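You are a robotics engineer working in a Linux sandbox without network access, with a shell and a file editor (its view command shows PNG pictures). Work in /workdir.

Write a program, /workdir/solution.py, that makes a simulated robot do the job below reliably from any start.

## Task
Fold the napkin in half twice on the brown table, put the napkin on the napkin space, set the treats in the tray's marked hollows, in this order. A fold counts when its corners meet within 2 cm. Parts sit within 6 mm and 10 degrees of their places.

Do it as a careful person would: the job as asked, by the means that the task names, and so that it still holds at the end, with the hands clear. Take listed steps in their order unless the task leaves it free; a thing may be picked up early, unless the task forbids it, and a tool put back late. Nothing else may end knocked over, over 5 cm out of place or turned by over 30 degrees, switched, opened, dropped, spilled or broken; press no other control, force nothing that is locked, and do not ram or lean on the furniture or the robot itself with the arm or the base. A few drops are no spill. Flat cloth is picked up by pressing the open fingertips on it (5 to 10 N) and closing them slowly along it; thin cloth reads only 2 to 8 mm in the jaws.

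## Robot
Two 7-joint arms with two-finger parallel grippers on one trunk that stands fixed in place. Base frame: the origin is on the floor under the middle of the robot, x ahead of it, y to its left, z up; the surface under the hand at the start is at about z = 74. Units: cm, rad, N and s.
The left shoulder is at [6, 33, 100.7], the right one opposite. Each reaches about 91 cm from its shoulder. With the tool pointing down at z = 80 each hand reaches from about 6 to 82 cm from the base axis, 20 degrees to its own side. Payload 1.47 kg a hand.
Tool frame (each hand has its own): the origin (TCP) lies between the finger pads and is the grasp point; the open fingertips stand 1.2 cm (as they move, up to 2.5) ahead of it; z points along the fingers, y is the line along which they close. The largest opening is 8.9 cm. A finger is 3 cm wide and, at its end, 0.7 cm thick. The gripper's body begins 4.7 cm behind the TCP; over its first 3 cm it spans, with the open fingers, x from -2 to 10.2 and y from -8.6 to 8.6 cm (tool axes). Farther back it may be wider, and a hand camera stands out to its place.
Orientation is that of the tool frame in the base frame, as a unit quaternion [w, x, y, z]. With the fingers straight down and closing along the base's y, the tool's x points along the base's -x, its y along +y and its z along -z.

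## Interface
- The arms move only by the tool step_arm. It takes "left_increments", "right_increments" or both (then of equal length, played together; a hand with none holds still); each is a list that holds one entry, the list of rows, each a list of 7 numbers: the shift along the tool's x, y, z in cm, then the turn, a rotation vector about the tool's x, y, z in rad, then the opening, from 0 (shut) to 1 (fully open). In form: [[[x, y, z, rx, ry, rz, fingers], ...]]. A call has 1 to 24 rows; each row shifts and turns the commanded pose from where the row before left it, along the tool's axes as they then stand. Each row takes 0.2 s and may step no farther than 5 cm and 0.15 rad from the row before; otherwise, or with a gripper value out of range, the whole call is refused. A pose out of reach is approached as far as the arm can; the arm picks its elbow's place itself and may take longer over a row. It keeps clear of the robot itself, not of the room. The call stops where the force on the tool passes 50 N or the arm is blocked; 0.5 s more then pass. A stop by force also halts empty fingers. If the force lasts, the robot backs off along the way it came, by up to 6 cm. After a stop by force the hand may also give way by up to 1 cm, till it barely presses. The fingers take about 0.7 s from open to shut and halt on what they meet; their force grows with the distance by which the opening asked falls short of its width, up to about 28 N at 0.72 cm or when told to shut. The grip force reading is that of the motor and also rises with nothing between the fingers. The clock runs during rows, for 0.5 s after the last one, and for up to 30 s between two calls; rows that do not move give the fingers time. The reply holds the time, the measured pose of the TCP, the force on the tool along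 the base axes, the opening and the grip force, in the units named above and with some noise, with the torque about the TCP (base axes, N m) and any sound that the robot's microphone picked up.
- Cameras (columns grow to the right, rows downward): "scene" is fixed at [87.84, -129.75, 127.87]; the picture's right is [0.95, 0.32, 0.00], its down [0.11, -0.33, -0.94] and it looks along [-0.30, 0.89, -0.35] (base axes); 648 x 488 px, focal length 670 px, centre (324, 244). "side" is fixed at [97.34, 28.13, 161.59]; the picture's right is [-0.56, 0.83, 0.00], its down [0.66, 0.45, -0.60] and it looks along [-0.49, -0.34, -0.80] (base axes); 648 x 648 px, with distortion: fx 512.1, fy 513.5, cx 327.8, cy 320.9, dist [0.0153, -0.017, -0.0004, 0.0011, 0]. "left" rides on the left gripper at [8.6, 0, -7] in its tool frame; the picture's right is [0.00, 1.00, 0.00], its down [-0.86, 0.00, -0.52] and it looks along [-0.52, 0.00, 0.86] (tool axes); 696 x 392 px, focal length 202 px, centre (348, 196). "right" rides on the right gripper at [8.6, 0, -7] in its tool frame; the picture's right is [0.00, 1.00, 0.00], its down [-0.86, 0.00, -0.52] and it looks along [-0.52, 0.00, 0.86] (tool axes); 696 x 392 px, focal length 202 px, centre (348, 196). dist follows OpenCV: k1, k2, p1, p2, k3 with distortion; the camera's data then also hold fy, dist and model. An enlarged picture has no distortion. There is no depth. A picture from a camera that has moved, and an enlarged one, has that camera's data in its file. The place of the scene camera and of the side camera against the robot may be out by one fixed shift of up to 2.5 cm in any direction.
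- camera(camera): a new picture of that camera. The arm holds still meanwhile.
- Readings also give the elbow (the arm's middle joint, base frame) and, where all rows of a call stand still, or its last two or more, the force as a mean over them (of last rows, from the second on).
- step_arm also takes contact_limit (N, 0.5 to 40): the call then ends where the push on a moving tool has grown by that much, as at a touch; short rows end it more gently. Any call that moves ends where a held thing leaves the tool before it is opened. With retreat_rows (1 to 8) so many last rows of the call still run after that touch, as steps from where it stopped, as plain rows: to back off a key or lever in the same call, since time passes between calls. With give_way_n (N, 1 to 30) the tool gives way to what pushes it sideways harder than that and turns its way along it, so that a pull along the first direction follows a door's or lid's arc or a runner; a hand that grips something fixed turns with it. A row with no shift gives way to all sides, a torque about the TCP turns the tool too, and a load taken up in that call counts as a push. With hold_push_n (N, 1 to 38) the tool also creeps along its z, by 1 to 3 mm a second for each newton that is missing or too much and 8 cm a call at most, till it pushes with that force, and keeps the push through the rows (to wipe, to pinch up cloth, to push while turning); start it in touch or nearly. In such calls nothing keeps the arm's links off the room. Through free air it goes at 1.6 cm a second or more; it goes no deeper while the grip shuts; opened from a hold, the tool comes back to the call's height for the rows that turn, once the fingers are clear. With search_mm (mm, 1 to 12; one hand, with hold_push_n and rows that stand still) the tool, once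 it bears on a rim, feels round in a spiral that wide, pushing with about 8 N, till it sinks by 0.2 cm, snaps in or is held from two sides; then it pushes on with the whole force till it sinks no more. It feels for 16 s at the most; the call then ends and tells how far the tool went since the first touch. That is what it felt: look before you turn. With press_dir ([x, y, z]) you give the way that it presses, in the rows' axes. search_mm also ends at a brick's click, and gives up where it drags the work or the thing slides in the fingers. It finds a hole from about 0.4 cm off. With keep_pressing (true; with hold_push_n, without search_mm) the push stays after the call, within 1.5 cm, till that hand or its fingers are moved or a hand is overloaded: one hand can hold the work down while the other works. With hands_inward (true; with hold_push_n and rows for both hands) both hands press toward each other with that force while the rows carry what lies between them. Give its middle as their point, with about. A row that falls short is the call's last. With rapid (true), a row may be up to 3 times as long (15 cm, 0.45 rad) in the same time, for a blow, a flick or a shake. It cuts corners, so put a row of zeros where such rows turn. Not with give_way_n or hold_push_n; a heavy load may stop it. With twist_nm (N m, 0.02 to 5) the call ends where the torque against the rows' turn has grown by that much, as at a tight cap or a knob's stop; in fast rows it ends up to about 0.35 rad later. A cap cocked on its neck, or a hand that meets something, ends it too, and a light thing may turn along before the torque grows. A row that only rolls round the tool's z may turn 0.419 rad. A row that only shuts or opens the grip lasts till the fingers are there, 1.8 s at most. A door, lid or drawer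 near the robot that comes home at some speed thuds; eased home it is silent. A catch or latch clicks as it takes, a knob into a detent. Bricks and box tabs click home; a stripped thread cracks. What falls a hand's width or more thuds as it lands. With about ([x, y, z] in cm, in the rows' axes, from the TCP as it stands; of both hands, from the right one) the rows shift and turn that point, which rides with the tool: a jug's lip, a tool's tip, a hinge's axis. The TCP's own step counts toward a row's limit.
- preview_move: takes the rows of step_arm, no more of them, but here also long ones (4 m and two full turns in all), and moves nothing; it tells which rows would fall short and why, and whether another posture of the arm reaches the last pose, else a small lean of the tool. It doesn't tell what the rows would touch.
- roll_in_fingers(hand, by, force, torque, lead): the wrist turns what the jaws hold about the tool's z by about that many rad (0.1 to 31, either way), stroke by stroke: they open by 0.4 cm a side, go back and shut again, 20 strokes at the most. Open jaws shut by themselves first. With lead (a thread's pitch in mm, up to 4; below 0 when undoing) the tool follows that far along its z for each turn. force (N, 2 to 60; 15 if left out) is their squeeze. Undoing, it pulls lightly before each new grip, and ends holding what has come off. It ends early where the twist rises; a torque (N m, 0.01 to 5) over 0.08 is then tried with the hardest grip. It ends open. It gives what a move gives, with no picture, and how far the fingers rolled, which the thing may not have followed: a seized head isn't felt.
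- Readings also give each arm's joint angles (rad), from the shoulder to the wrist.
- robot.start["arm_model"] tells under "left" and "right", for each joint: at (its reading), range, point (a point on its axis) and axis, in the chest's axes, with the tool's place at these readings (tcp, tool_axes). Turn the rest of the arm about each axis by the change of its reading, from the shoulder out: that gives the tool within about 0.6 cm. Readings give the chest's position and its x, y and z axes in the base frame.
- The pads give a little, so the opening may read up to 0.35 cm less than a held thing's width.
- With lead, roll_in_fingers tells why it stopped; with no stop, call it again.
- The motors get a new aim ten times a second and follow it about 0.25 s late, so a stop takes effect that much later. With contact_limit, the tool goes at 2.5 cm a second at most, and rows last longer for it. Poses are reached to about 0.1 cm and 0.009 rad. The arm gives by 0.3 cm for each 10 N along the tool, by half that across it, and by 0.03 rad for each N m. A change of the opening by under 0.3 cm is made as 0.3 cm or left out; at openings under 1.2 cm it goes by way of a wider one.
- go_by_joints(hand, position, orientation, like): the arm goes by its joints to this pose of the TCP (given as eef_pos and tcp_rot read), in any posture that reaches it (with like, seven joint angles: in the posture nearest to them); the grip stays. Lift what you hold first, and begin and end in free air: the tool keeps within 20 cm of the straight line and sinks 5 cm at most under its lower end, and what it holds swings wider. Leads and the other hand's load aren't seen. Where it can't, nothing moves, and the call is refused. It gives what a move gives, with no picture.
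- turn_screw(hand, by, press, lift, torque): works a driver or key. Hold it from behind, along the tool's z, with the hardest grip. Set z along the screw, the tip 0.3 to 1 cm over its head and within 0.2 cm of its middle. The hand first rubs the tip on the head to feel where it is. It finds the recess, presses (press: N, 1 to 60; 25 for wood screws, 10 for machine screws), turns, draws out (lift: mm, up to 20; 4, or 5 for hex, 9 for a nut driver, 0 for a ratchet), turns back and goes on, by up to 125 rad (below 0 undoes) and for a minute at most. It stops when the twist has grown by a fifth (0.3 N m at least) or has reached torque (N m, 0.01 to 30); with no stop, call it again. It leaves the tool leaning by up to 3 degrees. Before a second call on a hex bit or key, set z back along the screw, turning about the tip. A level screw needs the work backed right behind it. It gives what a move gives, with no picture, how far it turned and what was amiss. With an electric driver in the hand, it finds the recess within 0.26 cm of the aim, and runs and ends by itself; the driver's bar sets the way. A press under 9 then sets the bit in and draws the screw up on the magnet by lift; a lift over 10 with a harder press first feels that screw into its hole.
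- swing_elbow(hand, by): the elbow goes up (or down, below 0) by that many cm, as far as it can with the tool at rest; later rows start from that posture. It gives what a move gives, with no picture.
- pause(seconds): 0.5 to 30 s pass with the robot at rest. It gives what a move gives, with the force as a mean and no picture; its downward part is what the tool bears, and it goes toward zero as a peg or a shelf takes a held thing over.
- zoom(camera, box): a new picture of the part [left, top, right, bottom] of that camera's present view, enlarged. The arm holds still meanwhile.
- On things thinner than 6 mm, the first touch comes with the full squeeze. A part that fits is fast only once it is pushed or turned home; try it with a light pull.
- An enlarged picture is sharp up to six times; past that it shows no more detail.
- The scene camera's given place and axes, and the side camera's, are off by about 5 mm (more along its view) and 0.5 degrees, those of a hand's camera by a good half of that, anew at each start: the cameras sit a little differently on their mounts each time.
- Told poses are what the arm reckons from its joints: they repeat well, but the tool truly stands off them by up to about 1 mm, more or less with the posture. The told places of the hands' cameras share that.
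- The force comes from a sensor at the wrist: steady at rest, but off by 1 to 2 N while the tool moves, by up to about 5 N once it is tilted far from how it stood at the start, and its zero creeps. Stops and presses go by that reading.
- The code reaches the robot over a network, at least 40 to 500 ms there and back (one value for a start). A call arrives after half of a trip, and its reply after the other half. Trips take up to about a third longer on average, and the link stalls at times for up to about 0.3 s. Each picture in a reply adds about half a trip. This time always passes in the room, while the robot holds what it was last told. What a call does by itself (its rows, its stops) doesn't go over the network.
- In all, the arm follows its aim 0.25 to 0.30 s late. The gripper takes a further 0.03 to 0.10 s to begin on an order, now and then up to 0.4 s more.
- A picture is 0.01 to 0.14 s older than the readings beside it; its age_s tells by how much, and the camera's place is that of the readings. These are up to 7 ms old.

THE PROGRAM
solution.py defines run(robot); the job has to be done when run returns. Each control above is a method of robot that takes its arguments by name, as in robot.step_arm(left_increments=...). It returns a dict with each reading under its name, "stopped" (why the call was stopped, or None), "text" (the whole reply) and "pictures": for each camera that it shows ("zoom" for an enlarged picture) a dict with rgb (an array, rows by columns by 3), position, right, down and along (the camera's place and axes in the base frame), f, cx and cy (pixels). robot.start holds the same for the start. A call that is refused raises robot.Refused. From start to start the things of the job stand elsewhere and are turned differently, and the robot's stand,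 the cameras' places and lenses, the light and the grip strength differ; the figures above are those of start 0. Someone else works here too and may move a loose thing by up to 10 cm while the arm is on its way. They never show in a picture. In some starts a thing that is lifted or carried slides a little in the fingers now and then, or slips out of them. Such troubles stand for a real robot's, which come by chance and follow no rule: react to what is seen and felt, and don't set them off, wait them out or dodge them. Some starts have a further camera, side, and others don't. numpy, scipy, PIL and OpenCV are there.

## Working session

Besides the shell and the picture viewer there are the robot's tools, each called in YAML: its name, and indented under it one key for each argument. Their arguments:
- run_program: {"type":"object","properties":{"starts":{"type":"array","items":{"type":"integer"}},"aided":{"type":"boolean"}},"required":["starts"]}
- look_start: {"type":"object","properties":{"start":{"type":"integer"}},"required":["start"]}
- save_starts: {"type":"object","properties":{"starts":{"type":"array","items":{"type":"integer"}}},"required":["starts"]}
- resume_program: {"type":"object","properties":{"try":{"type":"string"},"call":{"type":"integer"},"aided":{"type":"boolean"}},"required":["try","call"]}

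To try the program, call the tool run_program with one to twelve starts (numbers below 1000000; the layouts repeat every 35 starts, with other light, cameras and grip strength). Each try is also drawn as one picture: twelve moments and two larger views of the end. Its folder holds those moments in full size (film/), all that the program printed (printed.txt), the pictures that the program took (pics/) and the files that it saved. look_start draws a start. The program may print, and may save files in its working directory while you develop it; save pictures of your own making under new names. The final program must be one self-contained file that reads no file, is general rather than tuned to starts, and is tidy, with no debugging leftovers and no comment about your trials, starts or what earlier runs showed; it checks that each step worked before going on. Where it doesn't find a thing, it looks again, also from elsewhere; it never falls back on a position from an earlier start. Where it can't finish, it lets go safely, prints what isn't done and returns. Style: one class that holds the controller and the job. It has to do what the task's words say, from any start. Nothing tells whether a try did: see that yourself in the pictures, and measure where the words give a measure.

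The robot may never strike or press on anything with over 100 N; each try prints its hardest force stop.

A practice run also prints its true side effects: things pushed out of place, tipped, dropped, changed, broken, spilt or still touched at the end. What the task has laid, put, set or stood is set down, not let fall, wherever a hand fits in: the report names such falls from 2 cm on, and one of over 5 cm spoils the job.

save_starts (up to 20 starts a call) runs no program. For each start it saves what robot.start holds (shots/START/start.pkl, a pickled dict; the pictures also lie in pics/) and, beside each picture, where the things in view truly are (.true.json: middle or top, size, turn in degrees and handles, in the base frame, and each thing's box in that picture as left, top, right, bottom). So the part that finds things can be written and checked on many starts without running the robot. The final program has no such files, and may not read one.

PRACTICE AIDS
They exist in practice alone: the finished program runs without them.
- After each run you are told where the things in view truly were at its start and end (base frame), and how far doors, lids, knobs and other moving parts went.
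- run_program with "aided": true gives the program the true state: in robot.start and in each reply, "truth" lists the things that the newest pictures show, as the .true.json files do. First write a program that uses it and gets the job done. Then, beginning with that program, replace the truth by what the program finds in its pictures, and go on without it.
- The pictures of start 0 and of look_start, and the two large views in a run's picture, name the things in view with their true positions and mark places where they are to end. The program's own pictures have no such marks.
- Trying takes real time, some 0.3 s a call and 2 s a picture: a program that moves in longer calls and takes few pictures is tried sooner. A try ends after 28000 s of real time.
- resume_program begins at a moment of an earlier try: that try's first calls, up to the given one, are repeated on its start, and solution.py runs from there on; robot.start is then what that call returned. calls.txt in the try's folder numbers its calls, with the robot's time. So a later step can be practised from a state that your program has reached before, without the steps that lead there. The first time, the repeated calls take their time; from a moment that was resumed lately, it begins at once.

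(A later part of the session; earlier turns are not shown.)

```bash
cd /workdir && cat src/b_motion.py src/c_camera.py
```

```text
class TreatTrayJob:
    def __init__(self, robot):
        self.robot = robot
        self.now = robot.start
        self.chest = np.array(robot.start['chest position'], float)
        self.opening = {h: min(FULL_OPENING, robot.start[h + '_grip_width']) for h in HANDS}
        self.mount = {h: np.zeros(6) for h in HANDS}
        self.tray = self.spread = None  # (middle, bearing) of the tray, and of the napkin while it lies open
        self.treats, self.seated = {}, set()

    # ---------------------------------------------------------------- arms

    def call(self, control, **arguments):
        reply = getattr(self.robot, control)(**arguments)
        if 'left_eef_pos' in reply:
            self.now = reply
        return reply

    def pose(self, hand):
        w, x, y, z = self.now[hand + '_tcp_rot']
        return np.array(self.now[hand + '_eef_pos'], float), Rotation.from_quat([x, y, z, w]).as_matrix()

    def width(self, hand):
        return self.now[hand + '_grip_width']

    def shoulder(self, hand):
        return self.chest + self.robot.start['arm_model'][hand]['point'][0]

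    def outward(self, hand, point):
        return bearing(point - self.shoulder(hand))

    def spare_reach(self, hand, position, axes):
        """Length left in the arm at this pose, below zero when it is out of reach."""
        span = position - 24.7 * axes[:, 2] - self.shoulder(hand)
        along = span @ axes[:, 2]
        return 64.9 - np.hypot(along, np.sqrt(span @ span - along ** 2) - 7.6)

    def strain(self, hand, position, axes):
        """By how much a pose is too far from the shoulder or too near to it."""
        wrist = position - 24.7 * axes[:, 2]
        return max(1 - self.spare_reach(hand, position, axes), (27 - apart(wrist, self.shoulder(hand))) / 4, 0)

    def posture(self, hand, position, axes):
        """Joint angles for a pose, with the elbow up and the wrist far from its limits."""
        model = self.robot.start['arm_model'][hand]
        points, directions = np.array(model['point']) + self.chest, np.array(model['axis'], float)
        low, high = np.array(model['range']).T
        angles = REST_POSTURE.copy()
        for step in range(80):
            rotation, shift, joints = np.eye(3), np.zeros(3), []
            for point, axis, change in zip(points, directions, angles - model['at']):
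                joints.append((rotation @ point + shift, rotation @ axis))
                local = turn(axis, np.degrees(change))
                shift, rotation = shift + rotation @ (point - local @ point), rotation @ local
            tcp = rotation @ (self.chest + model['tcp']) + shift
            twist = Rotation.from_matrix(axes @ np.array(model['tool_axes']) @ rotation.T).as_rotvec()
            error = np.r_[(position - tcp) / 30, twist]
            if step >= 40 and np.linalg.norm(error) < 2e-3:
                break
            jacobian = np.array([np.r_[np.cross(a, tcp - p) / 30, a] for p, a in joints]).T
            inverse = jacobian.T @ np.linalg.inv(jacobian @ jacobian.T + 1e-3 * np.eye(6))
            change = inverse @ error
            if step < 40:
                change += 0.3 * (np.eye(7) - inverse @ jacobian) @ (REST_POSTURE - angles)
            angles = np.clip(angles + change / max(1, np.abs(change).max() / 0.4), low + 0.08, high - 0.08)
        return angles

    def follow(self, waypoints, step=4.0, **options):
        """Move through waypoints {hand: (position, axes, opening or None)}; True if the last was reached."""
        last = {h: self.pose(h) for h in waypoints[0]}
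        rows = {h: [] for h in last}
        for waypoint in waypoints:
            twists = {h: Rotation.from_matrix(last[h][1].T @ waypoint[h][1]).as_rotvec() for h in last}
            count = int(np.ceil(max(max(np.linalg.norm(waypoint[h][0] - last[h][0]) / step,
                                        np.linalg.norm(twists[h]) / 0.14, 0.5) for h in last)))
            for hand, (position, axes, opening) in waypoint.items():
                if opening is not None:
                    self.opening[hand] = opening
                shift, frame = (position - last[hand][0]) / count, last[hand][1]
                for _ in range(count):
                    row = np.r_[frame.T @ shift, twists[hand] / count, self.opening[hand] / FULL_OPENING]
                    rows[hand].append(row.tolist())
                    frame = frame @ Rotation.from_rotvec(twists[hand] / count).as_matrix()
                last[hand] = position, axes
        for first in range(0, len(rows[hand]), 24):
            increments = {h + '_increments': [rows[h][first:first + 24]] for h in rows}
            if self.call('step_arm', **increments, **options)['stopped']:
                return False
        return all(self.is_at(h, *last[h]) for h in last)

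    def is_at(self, hand, position, axes):
        here, frame = self.pose(hand)
        return np.linalg.norm(here - position) < 0.6 and Rotation.from_matrix(frame.T @ axes).magnitude() < 0.05

    def move(self, hand, position, axes=None, opening=None, **options):
        axes = self.pose(hand)[1] if axes is None else axes
        return self.follow([{hand: (position, axes, opening)}], **options)

    def travel(self, hand, position, axes, opening=None):
        """Bring an empty hand to a pose in free air, in a good posture."""
        here, frame = self.pose(hand)
        if here[2] < TABLE + 19:
            self.move(hand, at(here, TABLE + 20))
        high = at(position, max(position[2], TABLE + 20))
        x, y, z, w = Rotation.from_matrix(axes).as_quat().tolist()
        try:
            self.call('go_by_joints', hand=hand, position=high.tolist(), orientation=[w, x, y, z],
                      like=self.posture(hand, high, axes).tolist())
        except self.robot.Refused:
            self.move(hand, high, axes)
        if opening is None and self.is_at(hand, position, axes):
            return True
        return self.follow([{hand: (high, axes, opening)}, {hand: (position, axes, None)}])

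    def park(self, hand):
        side = 1 if hand == 'left' else -1
        self.travel(hand, self.shoulder(hand) + [36, 14 * side, 10], pointing_down(20 * side), FULL_OPENING)

    # ------------------------------------------------------------- cameras

    def projection(self, picture, mount=None):
        """3 x 4 camera matrix of a hand's picture, with the camera's mounting error taken out."""
        mount = self.mount[picture['hand']] if mount is None else mount
        told = np.array([picture['right'], picture['down'], picture['along']])
        axes = Rotation.from_rotvec(mount[3:]).as_matrix() @ told
        lens = np.array([[picture['f'], 0, picture['cx'] - 0.5], [0, picture['f'], picture['cy'] - 0.5], [0, 0, 1]])
        return lens @ np.c_[axes, -axes @ (picture['position'] + told.T @ mount[:3])]

    def pixels(self, picture, points, mount=None):
        matrix = self.projection(picture, mount)
        seen = np.asarray(points) @ matrix[:, :3].T + matrix[:, 3]
        return seen[..., :2] / seen[..., 2:]

    def on_plane(self, picture, pixels, z):
        matrix = self.projection(picture)
        inverse = np.linalg.inv(matrix[:, :3])
        eye = -inverse @ matrix[:, 3]
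        pixels = np.asarray(pixels, float)
        rays = np.concatenate([pixels, np.ones_like(pixels[..., :1])], axis=-1) @ inverse.T
        return eye + rays * (z - eye[2]) / rays[..., 2:]

    def shoot(self, hand, target, radius):
        """Enlarged picture of a ball of this radius round the target, from where the hand is."""
        position, axes = self.pose(hand)
        corners = target + radius * np.array([heading(a) for a in range(0, 360, 30)])
        x, y, z = ((corners - position) @ axes - CAMERA_IN_TOOL).T
        depth = np.maximum(0.856 * z - 0.517 * x, 1)
        lens = self.robot.start['pictures'][hand]
        size = np.array(lens['rgb'].shape[1::-1])
        seen = lens['f'] * np.c_[y, -0.856 * x - 0.517 * z] / depth[:, None] + [lens['cx'], lens['cy']]
        low, high = np.clip(seen.min(0), 0, size), np.clip(seen.max(0), 0, size)
        extent = size * np.clip(np.max((high - low) / size), 1 / 6, 1)
        low = np.clip((low + high - extent) / 2, 0, size - extent)
        reply = self.call('zoom', camera=hand, box=np.r_[low, low + extent].round().astype(int).tolist())
        return dict(reply['pictures']['zoom'], hand=hand)

    def viewpoint(self, hand, target, distance, swing=0.):
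        """Pose from which the camera sees the target; swing turns the camera round from the far side."""
        out = self.outward(hand, target)
        overhead = leaning(out + swing + 180, 14) @ pointing_down(out + swing)
        for lean in range(0, 50, 4):
            axes = leaning(out + 180, lean) @ overhead
            position = target - axes @ (distance * CLEAR_RAY + CAMERA_IN_TOOL)
            if self.spare_reach(hand, position, axes) > 2:
                break
        return position, axes

    def look(self, hand, target, radius, distance, swing=0.):
        self.travel(hand, *self.viewpoint(hand, target, distance, swing))
        return self.shoot(hand, target, radius)

    def sample(self, picture, points, blur=0.):
        """Colours at a 2-D array of places, smoothed over about blur cm; NaN outside the picture."""
        image = picture['rgb'].astype(np.float32)
        sigma = blur * picture['f'] / np.linalg.norm(points.reshape(-1, 3).mean(0) - picture['position'])
        if sigma > 0.3:
            image = cv2.GaussianBlur(image, (0, 0), sigma)
        return cv2.remap(image, self.pixels(picture, points).astype(np.float32), None, cv2.INTER_LINEAR,
                         borderValue=(np.nan,) * 3)

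    def top_view(self, picture, centre, angle, half, scale):
        """The picture laid flat on the centre's level: rows run along the bearing, columns to its left."""
        along, across = (np.arange(-round(h * scale), round(h * scale) + 1) / scale for h in half)
        places = centre + along[:, None, None] * heading(angle) + across[None, :, None] * heading(angle + 90)
        return self.sample(picture, places, 0.4 / scale), places
```

```bash
cd /workdir && cat src/d_napkin_vision.py src/e_thing_vision.py src/f_survey.py
```

```text
    # ------------------------------------------------------ seeing the napkin

    def find_spread_napkin(self, picture, near, radius):
        """Middle and bearing of the open napkin, or None."""
        steps = np.arange(-17, 17.1, 0.4)
        template = plaid(steps, steps)
        template[np.abs(steps) > NAPKIN / 2] = template[:, np.abs(steps) > NAPKIN / 2] = 0.2
        fits = []
        for angle in np.arange(-45, 45, 2.):
            view, places = self.top_view(picture, at(near, TABLE), angle, (radius + 17,) * 2, 2.5)
            score, index = best_match(redness(view), template)
            fits.append((score, place_of(places, index), angle))
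        score, middle, angle = max(fits, key=lambda fit: fit[0])
        return (middle, angle) if score > 0.55 else None

    def crossing(self, picture, near, angle, slack=1.3):
        """The crossing of two bands that lies near a place, on that place's level, or None."""
        steps = np.arange(-2, 2.01, 0.1)
        view, places = self.top_view(picture, near, angle, (2 + slack,) * 2, 10)
        score, index = best_match(redness(view), plaid(steps, steps))
        found = place_of(places, index)
        whole = not np.isnan(view[tuple(slice(max(0, round(i) - 18), round(i) + 19) for i in index)]).any()
        return found if score > 0.7 and whole and np.abs(index / 10 - 2 - slack).max() < slack - 0.05 else None

    def calibrate(self, hand, pictures, middle, angle):
        """Find how a hand's camera truly sits on its mount, from several views of the plaid."""
        grid = np.array([middle + PITCH * (i * heading(angle) + k * heading(angle + 90))
                         for i in range(-2, 3) for k in range(-2, 3)])
        sightings = []
        for picture in pictures:
            found = [self.crossing(picture, place, angle) for place in grid]
            seen = [n for n, place in enumerate(found) if place is not None]
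            if len(seen) >= 6:
                sightings.append((picture, seen, self.pixels(picture, [found[n] for n in seen])))

        def residuals(values):
            mount, offsets = values[:6] * MOUNT_ERROR, values[6:].reshape(-1, 3)
            parts = [values[:6], (offsets / [20, 20, 0.05]).ravel()]
            for picture, seen, pixels in sightings:
                weight = np.linalg.norm(picture['position'] - middle) / picture['f'] / 0.03
                parts.append((self.pixels(picture, (grid + offsets)[seen], mount) - pixels).ravel() * weight)
            return np.concatenate(parts)

        fit = optimize.least_squares(residuals, np.zeros(6 + grid.size), method='lm')
        fit = optimize.least_squares(residuals, fit.x, loss='soft_l1', x_scale='jac', max_nfev=30)
        if len(sightings) < 3 or np.median(np.abs(fit.fun)) > 2 or np.abs(fit.x[:6]).max() > 5:
            return False
        self.mount[hand] = fit.x[:6] * MOUNT_ERROR
        return True

    # -------------------------------------------- seeing the tray and treats

    def candidates(self, picture, outline, feature, near, radius, angles):
        """Likely (score, centre, bearing) of an outline within a radius of a place, the best first."""
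        scale = 3
        reach = int(np.ceil(np.linalg.norm(outline[:, :2], axis=1).max() * scale)) + 1
        view, places = self.top_view(picture, near, 0, (radius + reach / scale,) * 2, scale)
        slope = np.stack([ndimage.gaussian_filter(feature(view), 0.9, order=o, truncate=3) for o in ((1, 0), (0, 1))], -1)
        slope = np.nan_to_num(slope / np.sqrt((slope ** 2).sum(-1, keepdims=True) + (0.15 / scale) ** 2))
        scores = []
        for angle in angles:
            kernel = np.zeros((2 * reach + 1, 2 * reach + 1, 2), np.float32)
            cells = np.round(placed(outline, 0, angle)[:, :2] * scale).astype(int) + reach
            np.add.at(kernel, tuple(cells.T), placed(outline[:, 2:], 0, angle)[:, :2] / len(outline))
            scores.append(cv2.matchTemplate(slope.astype(np.float32), kernel, cv2.TM_CCORR))
        best, turned = np.max(scores, axis=0), np.argmax(scores, axis=0)
        peaks = np.argwhere((best == ndimage.maximum_filter(best, 2 * scale + 1)) & (best > 0.25))
        found = [(best[r, c], places[r + reach, c + reach], angles[turned[r, c]]) for r, c in peaks]
        return sorted(found, key=lambda one: -one[0])[:40]

    def snap(self, picture, outline, feature, centre, angle):
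        """Fit an outline to the edges near it; gives the share of it that is seen, the centre and the bearing."""
        leverage = outline[:, 0] * outline[:, 3] - outline[:, 1] * outline[:, 2]
        for span in (0.7, 0.4, 0.3):
            offsets = np.arange(-span, span + 0.01, 0.025)
            normals = placed(outline[:, 2:], 0, angle)
            lines = placed(outline, centre, angle)[:, None] + offsets[:, None] * normals[:, None]
            rise = np.gradient(feature(self.sample(picture, lines, 0.06)), 0.025, axis=1)
            in_view = max(np.isfinite(rise).all(1).sum(), 0.6 * len(outline))
            rise = ndimage.gaussian_filter1d(np.nan_to_num(rise), 2, axis=1)
            gaps, strength = offsets[rise.argmax(1)], np.clip(rise.max(1) / 0.6, 0, 1) ** 2
            effect = np.c_[normals[:, :2], leverage, np.ones(len(outline))]
            change, weight = np.zeros(4), strength
            for tolerance in (0.4, 0.2, 0.1, 0.07, 0.07):
                change = np.linalg.solve(effect.T * weight @ effect + 0.05 * np.eye(4), effect.T * weight @ gaps)
                weight = strength / (1 + ((gaps - effect @ change) / tolerance) ** 2)
            centre, angle = centre + at(change, 0), angle + np.degrees(change[2])
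        seen = (np.abs(gaps - effect @ change) < 0.15) & (strength > 0.15)
        return seen.sum() / in_view * (abs(change[3]) < 0.2), centre, angle

    def find_tray(self, picture, near, radius):
        """Enter the tray's place if the picture shows it; the treats that sit in it go along."""
        outline = np.concatenate([TRAY_FRAME] + [HOLLOWS[name] for name in HOLLOWS if name not in self.seated])
        angles = self.tray[1] + np.arange(-36, 37, 2.) if self.tray else np.arange(0, 360, 2.)
        found = self.candidates(picture, outline, brightness, at(near, TRAY_TOP), radius, angles)
        fits = [self.snap(picture, outline, brightness, centre, angle + flip)
                for _, centre, angle in found[:3] for flip in ((0,) if self.tray else (0, 180))]
        share, *tray = max(fits, key=lambda fit: fit[0], default=(0,))
        self.note('tray', share, self.tray and tray and (tray[0] - self.tray[0], tray[1] - self.tray[1]))
        if share > 0.5:
            self.tray = tuple(tray)
            for name in self.seated:
                self.treats[name] = self.hollow(name, TRAY_FLOOR + TREATS[name].level), self.tray[1] + 90
        return share > 0.5

    def looks_like(self, picture, name, centre, angle):
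        """Whether the colours within a found outline are those of the treat."""
        treat = TREATS[name]
        if name == 'pie':
            star, filling = ([centre + r * heading(angle + a + 72 * n) for n in range(5)] for r, a in ((0.8, 0), (1.6, 36)))
            light, dark = np.median(self.sample(picture, np.array([star, filling]))[..., 1], axis=1)
            return dark < 0.62 * light
        if name == 'milk':
            red, green, blue = self.sample(picture, placed(ring(2.2)[None], centre - 5.2 * UP, 0))[0].T
            if np.mean((blue > 0.55 * red) & (green > 0.7 * red) & (green > 70)) < 0.4:
                return False
        inside = placed(np.array([0.35, 0.55, 0.75])[:, None, None] * treat.outline[:, :2], centre, angle)
        red, green, blue = self.sample(picture, inside).T
        if name == 'orange' and np.percentile(red, 10) < 0.55 * np.median(red):
            return False
        tint = (green - blue) / np.maximum(red - blue, 1)
        return np.mean((red > 1.6 * blue) & (treat.tint[0] < tint) & (tint < treat.tint[1])) > 0.55

    def find_treat(self, picture, name, near, radius, floor=TABLE, allowed=lambda place: True):
        """(centre, bearing) of a treat that stands on the given floor near a place, or None."""
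        treat, fits = TREATS[name], []
        near = at(near, floor + treat.level)
        for feature in treat.features:
            found = self.candidates(picture, treat.outline, feature, near, radius, treat.turns)
            for score, centre, angle in [one for one in found if one[0] > treat.least and allowed(one[1])][:6]:
                if self.looks_like(picture, name, centre, angle):
                    share, centre, angle = self.snap(picture, treat.outline, feature, centre, angle)
                    if share > 0.65:
                        fits.append((score + share, centre, angle))
        return max(fits, key=lambda fit: fit[0])[1:] if fits else None

    def on_tray(self, point):
        return within(point, *self.tray, TRAY_SIZE)

    def on_bare_table(self, point):
        return not self.on_tray(point) and not (self.spread and within(point, *self.spread, (NAPKIN, NAPKIN)))

    def note_treats(self, picture, near):
        """Enter the treats that a wide view shows on the bare table; gives their names."""
        found = {name: self.find_treat(picture, name, near, 45, allowed=self.on_bare_table)
                 for name in TREATS if name not in self.seated}
        found = {name: place for name, place in found.items() if place}
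        self.treats.update(found)
        return set(found)

    # ---------------------------------------------------------- looking round

    def survey(self):
        """Find the napkin, the tray and the treats, and calibrate both hand cameras on the napkin."""
        self.park('right')
        for x, y in (52, 22), (45, 40), (62, 5), (45, -5):
            left_view = self.look('left', np.array([x, y, TABLE]), 30, 56)
            napkin = self.find_spread_napkin(left_view, (x, y), 28)
            if napkin:
                break
        else:
            raise Failed('I cannot find the napkin')
        for hand in HANDS:
            if hand == 'right':
                self.park('left')
            for attempt in range(3):
                middle, angle = napkin
                sideways = heading(self.outward(hand, middle) + 90)
                views = []
                for shift, distance, swing in (-7, 42, -90), (0, 30, 0), (7, 42, 90), (-8, 48, 20):
                    self.travel(hand, *self.viewpoint(hand, middle + shift * sideways, distance + 2 * attempt, swing))
                    views.append(self.shoot(hand, middle, 19))
                if self.calibrate(hand, views, middle, angle):
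                    break
                napkin = self.find_spread_napkin(self.look(hand, middle, 30, 50), middle, 15) or napkin
        for x, y in (52, -25), (45, -45), (45, -5), (65, -25):
            right_view = self.look('right', np.array([x, y, TABLE]), 30, 56)
            if self.find_tray(right_view, (x, y), 32):
                break
        else:
            raise Failed('I cannot find the tray')
        self.spread = napkin
        self.note_treats(right_view, (x + 10, y))
        self.refresh(list(TREATS))

    def view_tray(self, along=0., distance=44):
        """Look at the tray afresh, aiming this far along it from its middle; gives the picture."""
        for farther, swing in (0, 0), (10, 40), (14, -40):
            target = placed((along, 0), *self.tray)
            view = self.look('right', target, 0.6 * (distance + farther), distance + farther, swing)
            if self.find_tray(view, self.tray[0], 12 + farther):
                return view
        raise Failed('I cannot find the tray any more')

    def hollow(self, name, z):
        return at(placed(TREATS[name].hollow, *self.tray), z)

    def obstacles(self, but=None):
        return np.concatenate([np.zeros((0, 3))] + [surface(name, *place) for name, place in self.treats.items()
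                                                    if name != but])
```

```bash
cd /workdir && cat src/h_treats.py && cat exp/devbase.py exp/treats.py build.py
```

```text
    # ---------------------------------------------------------------- treats

    def hunt(self, name, spot):
        """Enter where a wide view of a spot shows the treat, on the table or astray on the tray."""
        view = self.look('right', at(spot, TABLE), 30, 48)
        self.find_tray(view, self.tray[0], 12)
        if name in self.note_treats(view, spot):
            return True
        astray = self.find_treat(view, name, spot, 30, TRAY_TOP, self.on_tray)
        if astray:
            self.treats[name] = astray
        return bool(astray)

    def locate(self, name):
        """Look at a treat from straight above, hunting for it if it is not where it was last seen."""
        last = [None, self.treats[name][0]] if name in self.treats else []
        for spot in last + [(70, -30), (66, 0), (62, -55), self.tray[0], (48, 25)]:
            if spot is not None and not self.hunt(name, spot):
                continue
            for _ in range(3):
                near = self.treats[name][0]
                floor = self.floor_under(name, near)
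                view = self.look('right', at(near, floor + TREATS[name].level), 14, 28)
                found = self.find_treat(view, name, near, 13, floor)
                if not found:
                    break
                self.treats[name] = found
                if apart(found[0], near) < 2.5 and floor == self.floor_under(name, found[0]):
                    return found
        raise Failed('I cannot find it')

    def floor_under(self, name, point):
        if not self.on_tray(point):
            return TABLE
        in_space = (point - self.tray[0]) @ heading(self.tray[1]) < 1.3
        return TRAY_FLOOR + 0.5 if in_space or apart(point, self.hollow(name, 0)) < 1.3 else TRAY_TOP

    @staticmethod
    def holding_pose(name, centre, floor, side, lean, roll=0.):
        """Pose of the hand round a treat that stands on a floor, with the camera on the given side."""
        treat = TREATS[name]
        axes = turn(heading(side), roll) @ leaning(side + 180, lean) @ pointing_down(side)
        lowest = np.abs(axes[2]) @ [1.3, treat.width / 2 + 0.5, tip_ahead(treat.width)]
        contact = at(centre, floor + min(treat.level, treat.grip + 1.5))
        return contact + axes[:, 2] * (floor + treat.grip + lowest - contact[2]) / axes[2, 2], axes

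    def best_hold(self, name, centre, floor, axis, leans, rolls=(0,)):
        """The (merit, side, lean, roll) that is within reach and keeps the hand farthest from the other treats."""
        out, obstacles = self.outward('right', centre), self.obstacles(name)
        swings = [wrap(axis + k - out) for k in (0, 180)] if name == 'carrot' else range(-120, 121, 10)
        options = []
        for swing, lean, roll in itertools.product(swings, leans, rolls):
            position, axes = self.holding_pose(name, centre, floor, out + swing, lean, roll)
            strain = max(self.strain('right', position + z * UP, axes) for z in (0, 8)) + max(abs(swing) - 155, 0)
            room = clearance(position, axes, TREATS[name].width + 2, obstacles)
            merit = min(room, 2.5) - 3 * strain - abs(swing) / 200 - abs(lean - 14) / 30 - abs(roll) / 20
            options.append((merit, out + swing, lean, roll))
        return max(options)

    def plan_pick(self, name):
        centre, angle = self.treats[name]
        rolls = (0, -8, 8, -16, 16, -24, 24) if name == 'carrot' else (0,)
        return self.best_hold(name, centre, self.floor_under(name, centre), angle, (2, 8, 14, 20, 26, 32), rolls)

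    def holds(self, name):
        treat = TREATS[name]
        return treat.squeeze + 0.12 < self.width('right') < treat.width + 0.6 and self.now['right_finger_force'] > 1.5

    def pick(self, name):
        """Take a treat; gives the hand's lean, or None if it has to be tried afresh."""
        treat = TREATS[name]
        centre, angle = self.locate(name)
        floor = self.floor_under(name, centre)
        _, side, lean, roll = self.plan_pick(name)
        position, axes = self.holding_pose(name, centre, floor, side, lean, roll)
        wide = treat.width + 2.2
        if not self.travel('right', position + (treat.height - treat.grip + 3) * UP, axes, wide):
            return None
        view = self.shoot('right', centre, 8)
        fits = [self.snap(view, treat.outline, feature, centre, angle) for feature in treat.features]
        self.note('again', name, [(share, again - centre) for share, again, _ in fits])
        if not any(share > 0.5 and apart(again, centre) < 0.7 for share, again, _ in fits):
            return None
        self.move('right', position, step=0.5, contact_limit=8)
        if self.is_at('right', position, axes):
            self.set_opening('right', treat.squeeze + np.array([1.6, 1.2, 0.8, 0.4, 0, 0]))
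            if self.holds(name):
                return lean
        self.let_go(wide)
        return None

    def set_opening(self, hand, openings):
        position, axes = self.pose(hand)
        self.follow([{hand: (position, axes, opening)} for opening in openings])

    def let_go(self, opening):
        position, axes = self.pose('right')
        self.set_opening('right', [*np.linspace(self.width('right'), opening, 5)[1:], opening])
        self.follow([{'right': (position + z * UP, axes, None)} for z in (1, 3, 11)], step=3)

    def lowest_route(self, name, start, end):
        """Path for a held treat that bends round the others, and the level to keep its underside at."""
        others, share = self.obstacles(name), np.linspace(0, 1, 13)[:, None]
        lowest = TRAY_TOP + 1.5 if len(self.treats) == len(TREATS) else TABLE + 6
        routes = []
        for bend in 0, -4, 4, -8, 8, -12, 12:
            path = start + share * (end - start) + bend * np.sin(np.pi * share) * heading(bearing(end - start) + 90)
            gaps = np.linalg.norm(others[:, None, :2] - path[None, 2:-2, :2], axis=2).min(1)
            level = max(lowest, others[gaps < (8.5 if name == 'carrot' else 6.5), 2].max(initial=0) + 1.2,
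                        others[gaps < 12, 2].max(initial=0) - 4)
            far = max(apart(point, self.shoulder('right')) - apart(start, self.shoulder('right')) for point in path)
            if bend == 0 or (far < 2 and path[:, 0].min() > end[0] - 2):
                routes.append((level + 0.1 * abs(bend), level, path))
        return min(routes, key=lambda route: route[0])[1:]

    def carry(self, name, target, floor):
        """Carry the held treat low, to above the pose in which it would stand on the floor."""
        start, axes = self.pose('right')
        level, path = self.lowest_route(name, start, target[0])
        height = level + target[0][2] - floor
        swings = [wrap(bearing(a[:, 0]) - self.outward('right', p)) for p, a in ((start, axes), target)]
        lean = np.degrees(np.arcsin(target[1][2, 0]))
        route = [(start + 0.7 * UP, axes), (at(start, height), axes)] if start[2] < height - 0.7 else []
        for share, point in zip(np.linspace(0, 1, 13)[2::2], path[2::2]):
            side = self.outward('right', point) + np.interp(share, (0, 1), swings)
            route.append((at(point, height), leaning(side + 180, lean) @ pointing_down(side)))
        self.follow([{'right': (*pose, None)} for pose in route], step=2.5)

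    def seat(self, name, lean):
        """Carry the held treat to its hollow and set it down there; False if it is lost on the way."""
        origin = self.pose('right')
        floor = TRAY_TOP if name == 'carrot' else TRAY_FLOOR
        for _ in range(5):
            hollow = self.hollow(name, 0)
            side = self.best_hold(name, hollow, floor, self.tray[1] + 90, (lean,))[1]
            self.carry(name, self.holding_pose(name, hollow, floor, side, lean), floor)
            for rise in 0, 7, 14:
                if rise:
                    self.move('right', self.pose('right')[0] + 7 * UP)
                if not self.holds(name):
                    self.treats[name] = at(self.pose('right')[0], TABLE + TREATS[name].level), 0.
                    return False
                if self.find_tray(self.shoot('right', at(hollow, TRAY_TOP), 18 + rise), self.tray[0], 12):
                    break
            if apart(hollow, self.hollow(name, 0)) < 1:
                break
        if name == 'carrot':
            side += wrap(self.tray[1] + 90 - side, 180)
        position, axes = self.holding_pose(name, self.hollow(name, 0), floor, side, lean)
        self.follow([{'right': (at(position, z), axes, None)} for z in (self.pose('right')[0][2], position[2] + 2.4)], step=2)
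        self.move('right', position - 0.3 * UP, axes, step=0.15, contact_limit=4)
        high = self.pose('right')[0][2] - position[2]
        self.note('down', name, high, self.width('right'))
        if high > 1.6 and not self.now['stopped'] and self.holds(name):
            self.put_down(name, origin)
            return False
        if 0.75 < high < 1.6 and name in ('pie', 'milk') and self.holds(name):
            still = [[[0, 0, 0, 0, 0, 0, self.opening['right'] / FULL_OPENING]] * 3]
            self.call('step_arm', right_increments=still, hold_push_n=5, search_mm=5, press_dir=(-axes[2]).tolist())
            self.note('search', self.pose('right')[0] - position)
        self.treats[name] = self.hollow(name, TRAY_FLOOR + TREATS[name].level), self.tray[1] + 90
        self.let_go(TREATS[name].width + 1.8)
        return True

    def put_down(self, name, origin):
        """Take the held treat back to where it was picked up."""
        self.carry(name, origin, self.floor_under(name, origin[0]))
        self.move('right', origin[0] - 0.3 * UP, origin[1], step=0.3, contact_limit=4)
        self.let_go(TREATS[name].width + 1.8)

    def sits(self, view, name):
        """Whether a picture of the tray shows the treat in its hollow."""
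        hollow = self.hollow(name, TRAY_FLOOR + TREATS[name].level)
        found = self.find_treat(view, name, hollow, 3, TRAY_FLOOR)
        self.note('sits', name, found and (found[0] - hollow, wrap(found[1] - self.tray[1] - 90, 180)))
        return bool(found) and apart(found[0], hollow) < (0.38 if name == 'carrot' else 0.48)

    def inspect(self, names):
        """Look which of these treats sit in their hollows; a doubtful one gets a second look from right above."""
        view = self.view_tray(10, 36)
        self.seated |= set(names)
        for name in [name for name in names if not self.sits(view, name)]:
            view = self.look('right', self.hollow(name, TRAY_FLOOR + TREATS[name].level), 20, 34, 30)
            self.find_tray(view, self.tray[0], 12)
            if not self.sits(view, name):
                self.seated.remove(name)

    def refresh(self, names):
        """Look again where these treats stand, from further places while some are not seen."""
        known = [self.treats[name][0] for name in names if name in self.treats]
        unseen = {name for name in names if name not in self.treats or not self.on_tray(self.treats[name][0])}
        for spot in [np.mean(known, axis=0) if known else (68, -22), (70, -38), (68, -6)]:
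            if unseen:
                unseen -= self.note_treats(self.look('right', at(spot, TABLE), 30, 46), spot)

    def set_treats(self):
        tries = dict.fromkeys(TREATS, 0)
        while waiting := [name for name in TREATS if name not in self.seated and tries[name] < 7]:
            self.refresh(waiting)
            name = max(waiting, key=lambda n: min(self.plan_pick(n)[0], 0.8) - tries[n] / 2 if n in self.treats else 0)
            tries[name] += 1
            try:
                lean = self.pick(name)
                self.note('picked', name, lean, self.width('right'), self.now['right_finger_force'])
                if lean is not None and self.seat(name, lean):
                    self.inspect([name, *self.seated])
            except Failed as trouble:
                print(f'The {name}: {trouble}.')
                tries[name] += 2

    def note(self, *a):
        pass


import pickle,time,traceback,os,re
np.set_printoptions(precision=2,suppress=True,linewidth=200,legacy='1.25')
def fmt(x):
    if isinstance(x,(float,np.floating)): return '%.2f'%x
    if isinstance(x,(tuple,list)): return '('+' '.join(map(fmt,x))+')'
    return str(x).replace('\n',' | ')
TN=dict(milk='small milk bottle',pie='mince pie',orange='small orange',apple='small apple',carrot='carrot',tray='wooden treat tray',napkin='napkin')
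class Dev(TreatTrayJob):
    def __init__(s,robot):
        super().__init__(robot); s.T={}; s.t0=time.time(); s.sheet=[]; s.start_no=int(re.search(r'start(\d+)',os.getcwd()).group(1)); s.eat(robot.start); s.n=0
    def eat(s,r):
        for t in r.get('truth') or []:
            k={v:k for k,v in TN.items()}.get(t['name'])
            if k: s.T[k]=t
    def note(s,*a):
        with open('log.txt','a') as f: print('%d|%.0f'%(s.n,s.now['time_s']),*map(fmt,a),file=f)
    def call(s,c,**k):
        s.n+=1
        try: r=super().call(c,**k)
        except s.robot.Refused as e: s.note('REFUSED',c,str(e)[:200]); raise
        s.eat(r)
        if r.get('stopped') and 'contact_limit' not in k: s.note('STOPPED',c,r['stopped'],r['text'][:200])
        if c=='zoom' and k['camera'] in HANDS:
            with open('cams.txt','a') as f: print(s.n,k['camera'],*s.mount[k['camera']],file=f)
        return r
    def follow(s,w,*a,**k):
        ok=super().follow(w,*a,**k)
        if not ok and not s.now['stopped']: s.note('SHORT',{h:(s.pose(h)[0]-w[-1][h][0]).round(1) for h in w[-1]},s.now['text'][:200])
        return ok
    def snapshot(s,tag,c,rad=24,cam='scene'):
        P=s.robot.start['pictures'][cam]; H,W=P['rgb'].shape[:2]
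        v=np.array(c,float)-P['position']; z=v@P['along']; u=P['cx']+P['f']*(v@P['right'])/z; w=P['cy']+P['f']*(v@P['down'])/z
        a=P['f']*rad/z; b=a*.75
        r=s.call('zoom',camera=cam,box=[int(np.clip(u-a,0,W-20)),int(np.clip(w-b,0,H-20)),int(np.clip(u+a,20,W)),int(np.clip(w+b,20,H))])
        im=cv2.resize(r['pictures']['zoom']['rgb'][...,::-1],(400,300),interpolation=cv2.INTER_AREA)
        cv2.putText(im,tag,(4,16),0,.55,(255,255,0),2); s.sheet.append(im)
        ims=s.sheet+[im*0]*(-len(s.sheet)%4)
        cv2.imwrite('sheet.png',np.vstack([np.hstack(ims[i:i+4]) for i in range(0,len(ims),4)]))
    def report_treats(s):
        out=[]
        if 'tray' not in s.T: return ''
        for n in TREATS:
            t=s.T[n]; h=placed(TREATS[n].hollow,np.array(s.T['tray']['centre']),s.tray[1])
            out.append('%s %.2f z%.1f t%s'%(n[:3],apart(t['centre'],h),t['centre'][2],t['tilt']))
        return ' '.join(out)
def guarded(f):
    def run(robot):
        j=Dev(robot)
        try: f(j)
        except Exception as e:
            j.note(traceback.format_exc()); print('EXC',repr(e)[:100])
    return run

class Dev(Dev):
    def carry(s,name,*a):
        def rel():
            s.call('zoom',camera='right',box=[198,150,498,320]); p,R=s.pose('right'); return (np.array(s.T[name]['centre'])-p)@R,s.T[name]['tilt'],s.width('right')
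        r0=rel(); ok=super().carry(name,*a); r1=rel()
        if np.abs(r0[0]-r1[0]).max()>.17 or r0[1]!=r1[1]: s.note('SLID',name,r0,r1)
        return ok
@guarded
def run(j):
    j.survey(); j.note('survey',j.tray,list(j.treats))
    j.set_treats(); print(j.report_treats(),'real %.0f'%(time.time()-j.t0))
import sys,glob
core=''.join(open(f).read() for f in sorted(glob.glob('/workdir/src/*.py')))
open('/workdir/core.py','w').write(core)
tail=open('/workdir/exp/devbase.py').read()+open(sys.argv[1]).read() if len(sys.argv)>1 else ''
open('/workdir/solution.py','w').write(core+tail)
```

```bash
cd /workdir && cat exp/s3.py && cat dev.py | head -220
```

```text
import sys; sys.path.insert(0,'/workdir')
from dev import *
# w2, s_free, s_crease, tilt2, tilt1
V=[(7,.3,.3,0,30),(7,.3,.3,0,42),(7,.2,.5,0,30),(7,.45,.45,0,42),(7,0,0,22,30),(7,0,0,22,42),(8.89,.3,.3,0,30),(8.89,.3,.3,0,42),(8.89,.2,.6,0,30),(8.89,.55,.55,0,42),(8.89,0,0,22,30),(8.89,0,.3,22,42)]
H=('left','right')
def fold1(d,t1):
    w=4.6; cl=1
    c=np.array(d.nap()['own_corners']); M=c.mean(0)
    u=c[0]+c[3]-c[1]-c[2]; phi=np.degrees(np.arctan2(u[1],u[0]))
    P=pair(at(M,92),phi,14,0,True)
    for h in H: d.joints(h,*P[h][:2])
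    d.both([pair(at(M,z),phi,14,0,True) for z in(79,74.6)],w/8.89)
    d.ws=d.press(H,w); Lh=16-w/2; p1=20; e=dirv(p1+90*cl); pts=laypts(np.array([48,12,74])+e*5.3,e,Lh,zend=74.8+t1*.012)
    pts=pts+[pts[-1]+e*t1*.02]
    L=[pair(at(M,pts[0][2]),phi,14,0,True)]+[pair(at(M+(pts[0]-M)*f,pts[0][2]),phi+(p1-phi)*f,14,0,True) for f in np.linspace(0,1,9)[1:]]
    d.both(L,step=2.5)
    F=lambda p,t,g=None:pairt(p,p1,14,0,True,e,t,g)
    d.both([F(p,t) for p,t in zip(pts[1:],np.interp(range(len(pts)-1),[1,len(pts)-3],[0,t1]))],step=2.5)
    d.both(release(F,pts[-1],e,t1))
    d.snap('open',M+[0,0,3]); c=d.oc
    u=c[0]+c[3]-c[1]-c[2]; p2=np.degrees(np.arctan2(u[1],u[0]))+90
    d.both([{'left':(d.pose('left')[0]+[0,8,0],d.pose('left')[1],None),'right':(d.pose('right')[0]+[0,-16,0],d.pose('right')[1],None)}])
    return c.mean(0)+dirv(p2)*7.7*cl,p2
def run(robot):
    d=Dev(robot); d.setup(); v=V[(d.start_no()-9)//35]; w2,sf,sc,t2,t1=v; ex,half,tau=4,6.2,10
    M,p2=fold1(d,t1); e=dirv(p2+90); u=dirv(p2)
    M=M-e*(sf+sc)/2; dp=np.degrees((sf-sc)/2/half)
    def P(p,half): 
        o=pair(p,p2,half,tau); return {h:(o[h][0]-e*(sc-sf)/2*s,o[h][1],None) for h,s in(('left',1),('right',-1))}
    d.both([P(at(M,88),12),P(at(M,80),half),P(at(M,74.8-2.5+ext(w2)+(2.5-ext(w2))*.3),half)],w2/8.89,turn=.15)
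    d.ws+=d.press(H,w2,n=12); d.snap('pinch',M,12)
    Lh=16-w2/2; pts=laypts(np.array([41,8.,74]),e,Lh,zend=75.5)
    pts=[p-e*(ex-2) for p in pts]+[pts[-1],pts[-1]-UP*(.5-t2*.01)]
    d.both([pair(p,p2,half,tau) for p in [at(M,pts[0][2]),pts[0]]],step=2.5); d.snap('hang2',pts[0]-UP*7,14)
    F=lambda p,t,g=None:pairt(p,p2,half,tau,False,e,t,g)
    d.both([F(p,t) for p,t in zip(pts[1:],np.interp(range(len(pts)-1),[1,len(pts)-4],[0,t2]))],step=2.)
    d.both(release(F,pts[-1],e,t2))
    d.snap('open2',pts[-1]-e*5,12); s2=spread(d.oc); c=d.oc; K=np.array(d.ctr)
    # fence
    h='right'; a=-(c@-e).min(); b=(c@u).max(); C=e*a+u*b
    R=Rot.from_rotvec(np.cross(UP,u)*np.radians(15)).as_matrix()@facing(e,u); Q=at(K+e*3.5+u*1,74.6)-2.5*R[:,2]
    R2=Rot.from_rotvec(np.cross(UP,-u)*np.radians(0)).as_matrix()@facing(e,-u)
    d.go('right',at(C-e*4-u*6,88),R2,0)
    d.go('left',Q+UP*8,R,0); d.go('left',Q+UP*1.5); d.go('left',Q-UP*.6,R,step=.3,contact_limit=2)
    A=at(C+u*1.3,76.45)
    d.path({h:[(A-e*4+UP*3,R2,None),(A-e*4,R2,None)]}); d.path({h:[(A-e*.8,R2,None),(A-e*3,R2,None),(A-e*3+UP*3,R2,None)]},step=.8); d.snap('fenceA',C+UP*74,10)
    A=at(C+e*1.3,76.45)
    d.path({h:[(A-u*5+UP*3,R2,None),(A-u*5,R2,None)]}); d.path({h:[(A-u*1.5,R2,None),(A-u*4,R2,None),(A-u*4+UP*8,R2,None)]},step=.8)
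    d.go('left',Q+UP*8); d.snap('fenceB',C+UP*74,10)
    print(v,d.ws,'fold2',s2,'fence',spread(d.oc),'real %.0f'%(time.time()-d.t0))
import time, pickle, json
def log(*a):
    with open('log.txt','a') as f: print(*a,file=f)
import numpy as np, cv2
from scipy.spatial.transform import Rotation as Rot
DOWN=np.diag([-1.,1,-1])
def rot(yaw=0,pitch=0):
    return Rot.from_euler('z',yaw,degrees=True).as_matrix()@DOWN@Rot.from_euler('y',pitch,degrees=True).as_matrix()
class Dev:
    def __init__(s,robot):
        s.r=robot; s.last=robot.start; s.n=0
        s.grip={h:min(1,s.last[h+'_grip_width']/8.89) for h in('left','right')}
    def pose(s,h):
        q=s.last[h+'_tcp_rot']
        return np.array(s.last[h+'_eef_pos'],float),Rot.from_quat([*q[1:],q[0]]).as_matrix()
    def call(s,name,**k):
        t=time.time(); r=getattr(s.r,name)(**k)
        if 'left_eef_pos' in r: s.last=r
        s.dt=time.time()-t
        if r.get('stopped'): log('STOPPED',name,r['stopped'],r['text'][:300].replace('\n',' | '))
        return r
    def show(s,tag,hands=('left','right')):
        r=s.last
        log(tag,'t=%.1f'%r['time_s'],'dt=%.1f'%s.dt,r['stopped'],list(r.get('pictures',{})),*[f"\n   {h} {r[h+'_eef_pos']} F{r[h+'_ft_force']} w{r[h+'_grip_width']} gf{r[h+'_finger_force']} q{np.round(r[h+'_joint angles'],2).tolist()}" for h in hands])
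    def nap(s):
        for t in (s.last.get('truth') or {}).get('things',[]) if isinstance(s.last.get('truth'),dict) else (s.last.get('truth') or []):
            if t['name']=='napkin': return t
    def path(s,paths,step=4.,turn=.13,**k):
        # paths: hand -> list of (p,R,g); equal lengths
        rows={h:[] for h in paths}; cur={h:(*s.pose(h),s.grip[h]) for h in paths}
        for i in range(len(next(iter(paths.values())))):
            n=1
            for h in paths:
                p,R,g=paths[h][i]; p0,R0,g0=cur[h]
                n=max(n,int(np.ceil(np.linalg.norm(p-p0)/step)),int(np.ceil(Rot.from_matrix(R0.T@R).magnitude()/turn)))
            for h in paths:
                p,R,g=paths[h][i]; p0,R0,g0=cur[h]; g=g0 if g is None else g
                rv=Rot.from_matrix(R0.T@R).as_rotvec()/n; Rc=R0
                for j in range(n):
                    rows[h].append([*map(float,Rc.T@(np.array(p)-p0)/n),*map(float,rv),float(g)]); Rc=Rc@Rot.from_rotvec(rv).as_matrix()
                cur[h]=(np.array(p,float),R,g); s.grip[h]=g
        N=len(next(iter(rows.values())))
        for a in range(0,N,24):
            r=s.call('step_arm',**{h+'_increments':[rows[h][a:a+24]] for h in rows},**k)
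            if r['stopped']: break
        for h in paths:
            err=np.linalg.norm(s.pose(h)[0]-cur[h][0]); ang=Rot.from_matrix(s.pose(h)[1].T@cur[h][1]).magnitude()
            if err>.6 or ang>.05: log('SHORT',h,round(err,1),round(ang,2),N,r['text'][:260].replace('\n',' | '))
        return r
    def go(s,h,p,R=None,g=None,**k):
        return s.path({h:[(np.array(p,float),s.pose(h)[1] if R is None else R,g)]},**k)
    def save(s,name,pic):
        pickle.dump(pic,open(name+'.pkl','wb'))
    def start_no(s):
        import os,re
        return int(re.search(r'start(\d+)',os.getcwd()).group(1))
    def arms(s):
        from kin import Arm
        m=s.r.start.get('arm_model') or pickle.load(open('/workdir/shots/9/start.pkl','rb'))['arm_model']
        return {h:Arm(m[h],np.array(s.r.start['chest position'])) for h in('left','right')}
    def joints(s,h,p,R):
        q,e=s.arms()[h].ik(np.array(p,float),R,[0,0,0,2,0,1,0],rest=np.array([0,0,0,2,0,1,0.]))
        x=Rot.from_matrix(R).as_quat()
        return s.call('go_by_joints',hand=h,position=[float(v) for v in p],orientation=[float(v) for v in (x[3],*x[:3])],like=q.tolist())
    def snap(s,tag,c,rad=24,cam='scene'):
        P=s.cams[cam]; H,W=P['rgb'].shape[:2]
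        v=np.array(c,float)-P['position']; z=v@P['along']; u=P['cx']+P['f']*(v@P['right'])/z; w=P['cy']+P['f']*(v@P['down'])/z
        a=P['f']*rad/z; b=a*.75
        r=s.r.zoom(camera=cam,box=[int(max(0,u-a)),int(max(0,w-b)),int(min(W,u+a)),int(min(H,w+b))])
        im=cv2.resize(r['pictures']['zoom']['rgb'][...,::-1],(400,300),interpolation=cv2.INTER_AREA)
        cv2.putText(im,tag,(4,16),0,.55,(255,255,0),2); s.sheet.append(im)
        ims=s.sheet+[im*0]*(-len(s.sheet)%4)
        cv2.imwrite('sheet.png',np.vstack([np.hstack(ims[i:i+4]) for i in range(0,len(ims),4)]))
        n=[t for t in r.get('truth',[]) if t['name']=='napkin']
        if n:
            c=np.array(n[0]['own_corners']); s.oc=c; s.ctr=n[0]['centre']
            log(tag,'t=%.1f'%s.last['time_s'],'real %.0f'%(time.time()-s.t0),c.tolist(),'top',n[0]['top_z'],'open',n[0]['lies_open'],'ctr',n[0]['centre'])
    def setup(s):
        s.cams=pickle.load(open(s.r.start['pictures'],'rb')) if 0 else s.r.start['pictures']; s.sheet=[]; s.t0=time.time()
        if 'scene' not in s.cams: s.cams={'scene':s.r.camera(camera='scene')['pictures']['scene']}
    def pinch(s,hands,push=7,n=8):
        k={h+'_increments':[[[0,0,0,0,0,0,s.grip[h]]]*3+[[0,0,0,0,0,0,float(g)] for g in np.linspace(s.grip[h],0,n+1)[1:]]+[[0]*7]*2] for h in hands}
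        s.call('step_arm',hold_push_n=push,**k)
        for h in hands: s.grip[h]=0
        s.show('pinch',hands)

    def pinch2(s,spec,push=7,n=8,stay=1.):
        # spec: hand -> (G, dvec, w, R): inner finger at G, stays there
        s.path({h:[(np.r_[(G-dv*w/2)[:2],82],R,w/8.89),(np.r_[(G-dv*w/2)[:2],77.1],R,None)] for h,(G,dv,w,R) in spec.items()})
        k={}
        for h,(G,dv,w,R) in spec.items():
            sh=R.T@dv*w/2/n*stay
            k[h+'_increments']=[[[0,0,0,0,0,0,s.grip[h]]]*4+[[*map(float,sh),0,0,0,float(g)] for g in np.linspace(s.grip[h],0,n+1)[1:]]+[[0]*7]*2]
            s.grip[h]=0
        s.call('step_arm',hold_push_n=push,**k); s.show('pinch',list(spec))
        return [s.last[h+'_grip_width'] for h in spec]
def facing(dv,xdir):
    y=np.array(dv,float); z=np.array([0,0,-1.]); x=np.cross(y,z)
    if x@xdir<0: x,y=-x,-y
    return np.stack([x,y,z],1)
def unit(v):
    v=np.array(v,float); v[2]=0; return v/np.linalg.norm(v)
UP=np.array([0,0,1.])
def arc(p0,p1,R,H,tilt,n=14,zend=.5,z0=74.05):
    e=unit(p1-p0); ax=np.cross(UP,e); out=[]
    for t in np.linspace(0,np.pi,n+1)[1:]:
        f=.25*(1-np.cos(t))+.5*t/np.pi
        p=p0+(p1-p0)*f; p[2]=z0+zend*f+H*np.sin(t)
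        Ri=Rot.from_rotvec(ax*np.radians(tilt)*min(1,1.3*f)).as_matrix()@R
        out.append((p-2.5*Ri[:,2],Ri,None))
    return out
def handsnap(s,tag,h,box=(228,130,468,310)):
    r=s.r.zoom(camera=h,box=list(box))
    im=cv2.resize(r['pictures']['zoom']['rgb'][...,::-1],(400,300),interpolation=cv2.INTER_AREA)
    cv2.putText(im,tag,(4,16),0,.55,(255,255,0),2); s.sheet.append(im)
    ims=s.sheet+[im*0]*(-len(s.sheet)%4)
    cv2.imwrite('sheet.png',np.vstack([np.hstack(ims[i:i+4]) for i in range(0,len(ims),4)]))
Dev.handsnap=handsnap
def lay(tip0,end,e,R,Lh,tilt=0,extra=2.,zend=74.7,n=8):
    # tip0: present tip; end: final tip xy; e: laying direction
    ax=np.cross(UP,e); a=np.r_[end[:2],74]-e*(Lh+extra+2)
    pts=[(np.r_[tip0[:2],74+Lh+3],0),(a+UP*(Lh+2.5),0),(a+e*2+UP*(Lh-.3),0)]
    for f in np.linspace(0,1,n+1)[1:]:
        pts.append((a+e*(2+(Lh+extra)*(1-(1-f)**1.4))+UP*((Lh-.3)*(1-f)+(zend-74)*f),f))
    out=[]
    for p,f in pts:
        Ri=Rot.from_rotvec(ax*np.radians(tilt)*f).as_matrix()@R
        out.append((p-2.5*Ri[:,2],Ri,None))
    return out
def gaps(c,pairs): return [np.round(c[a]-c[b],1).tolist() for a,b in pairs]
def dirv(a): return np.array([np.cos(np.radians(a)),np.sin(np.radians(a)),0])
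def pair(M,phi,half,tau,inward=False,pitch=0,e=None):
    # tip poses of both hands on a crease with middle M, direction phi (right->left)
    u=dirv(phi); n=np.cross(UP,u); out={}
    for h,s in(('left',1),('right',-1)):
        R=facing(n,u*(s if not(inward and h=='right') else -s))
        R=Rot.from_rotvec(n*np.radians(tau)*s).as_matrix()@R
        p=np.array(M,float)+u*s*half
        out[h]=(p-2.5*R[:,2]+UP*1.5*np.sin(np.radians(tau)),R,None)
    return out
def laypts(end,e,Lh,extra=2.,zend=74.7,n=8):
    a=np.r_[end[:2],74]-e*(Lh+extra+2)
    pts=[a+UP*(Lh+2.5),a+e*2+UP*(Lh-.3)]
    for f in np.linspace(0,1,n+1)[1:]:
        pts.append(a+e*(2+(Lh+extra)*(1-(1-f)**1.4))+UP*((Lh-.3)*(1-f)+(zend-74)*f))
    return pts
def both(s,L,g=None,**k):
    return s.path({h:[(x[h][0],x[h][1],g if x[h][2] is None else x[h][2]) for x in L] for h in L[0]},**k)
def press(s,hands,w,push=7,n=8,to=0,pre=4):
    k={h+'_increments':[[[0,0,0,0,0,0,s.grip[h]]]*pre+[[0,0,0,0,0,0,float(g)] for g in np.linspace(s.grip[h],to/8.89,n+1)[1:]]+[[0,0,0,0,0,0,to/8.89]]*2] for h in hands}
    for h in hands: s.grip[h]=to/8.89
    s.call('step_arm',hold_push_n=push,**k); s.show('pinch',hands)
    return [s.last[h+'_grip_width'] for h in hands]
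Dev.both=both; Dev.press=press
def withg(x,g): return {h:(v[0],v[1],g) for h,v in x.items()}
def at(M,z): return np.r_[np.array(M)[:2],z]
def spread(c): return round(max(np.linalg.norm(a-b) for a in c for b in c),1)
def ext(w): return np.interp(w,[0,3,4.5,6,7,8,8.9],[2.5,2.47,2.36,2.15,1.9,1.6,1.2])
def variant(V):
    import os,fcntl
    with open('/workdir/counter.txt','r+') as f:
        fcntl.flock(f,fcntl.LOCK_EX); n=int(f.read() or 0); f.seek(0); f.write(str(n+1)); f.truncate()
    return V[n%len(V)]
def tilted(p,e,tilt,xdir,w=0,roll=0):
    # tool leaning toward +e by tilt; p = inner face edge of the outer finger's tip
    R=facing(e,xdir); R=Rot.from_rotvec(np.cross(UP,e)*np.radians(tilt)).as_matrix()@R
    y=R[:,1]*np.sign(R[:,1]@e)
    return (np.array(p,float)-y*w/2-R[:,2]*ext(w),R,w/8.89)

def pairt(M,phi,half,tau,inward,e,tilt,g=None):
    u=dirv(phi); n=np.cross(UP,u); out={}; T=Rot.from_rotvec(np.cross(UP,e)*np.radians(tilt)).as_matrix()
    for h,s in(('left',1),('right',-1)):
        R=facing(n,u*(s if not(inward and h=='right') else -s))
        R=T@Rot.from_rotvec(n*np.radians(tau)*s).as_matrix()@R
        out[h]=(np.array(M,float)+u*s*half-2.5*R[:,2]+UP*1.5*np.sin(np.radians(tau)),R,g)
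    return out
def release(F,p,e,tilt):
    if tilt<1: return [F(p,0,g) for g in(.15,.3,.45,.45)]+[F(p+e*2+UP*1.5,0,None),F(p+e*3+UP*12,0,None)]
    b=e*np.sin(np.radians(tilt))+UP*np.cos(np.radians(tilt))
    return [F(p,tilt,g) for g in(.16,.2,.2)]+[F(p+b*k+e*k*.25,tilt,None) for k in(1.5,3,4.5)]+[F(p+b*4.5+e+UP*9,0,None)]
def scoop2(p,phi,half,tau,e,tilt,w):
    # p: inner face edge of the lower fingertips
    out={}
    for h,(q,R,g) in pairt(p,phi,half,tau,False,e,tilt).items():
        y=R[:,1]*np.sign(R[:,1]@e); out[h]=(q+R[:,2]*(2.5-ext(w))-y*w/2,R,w/8.89)
    return out
```

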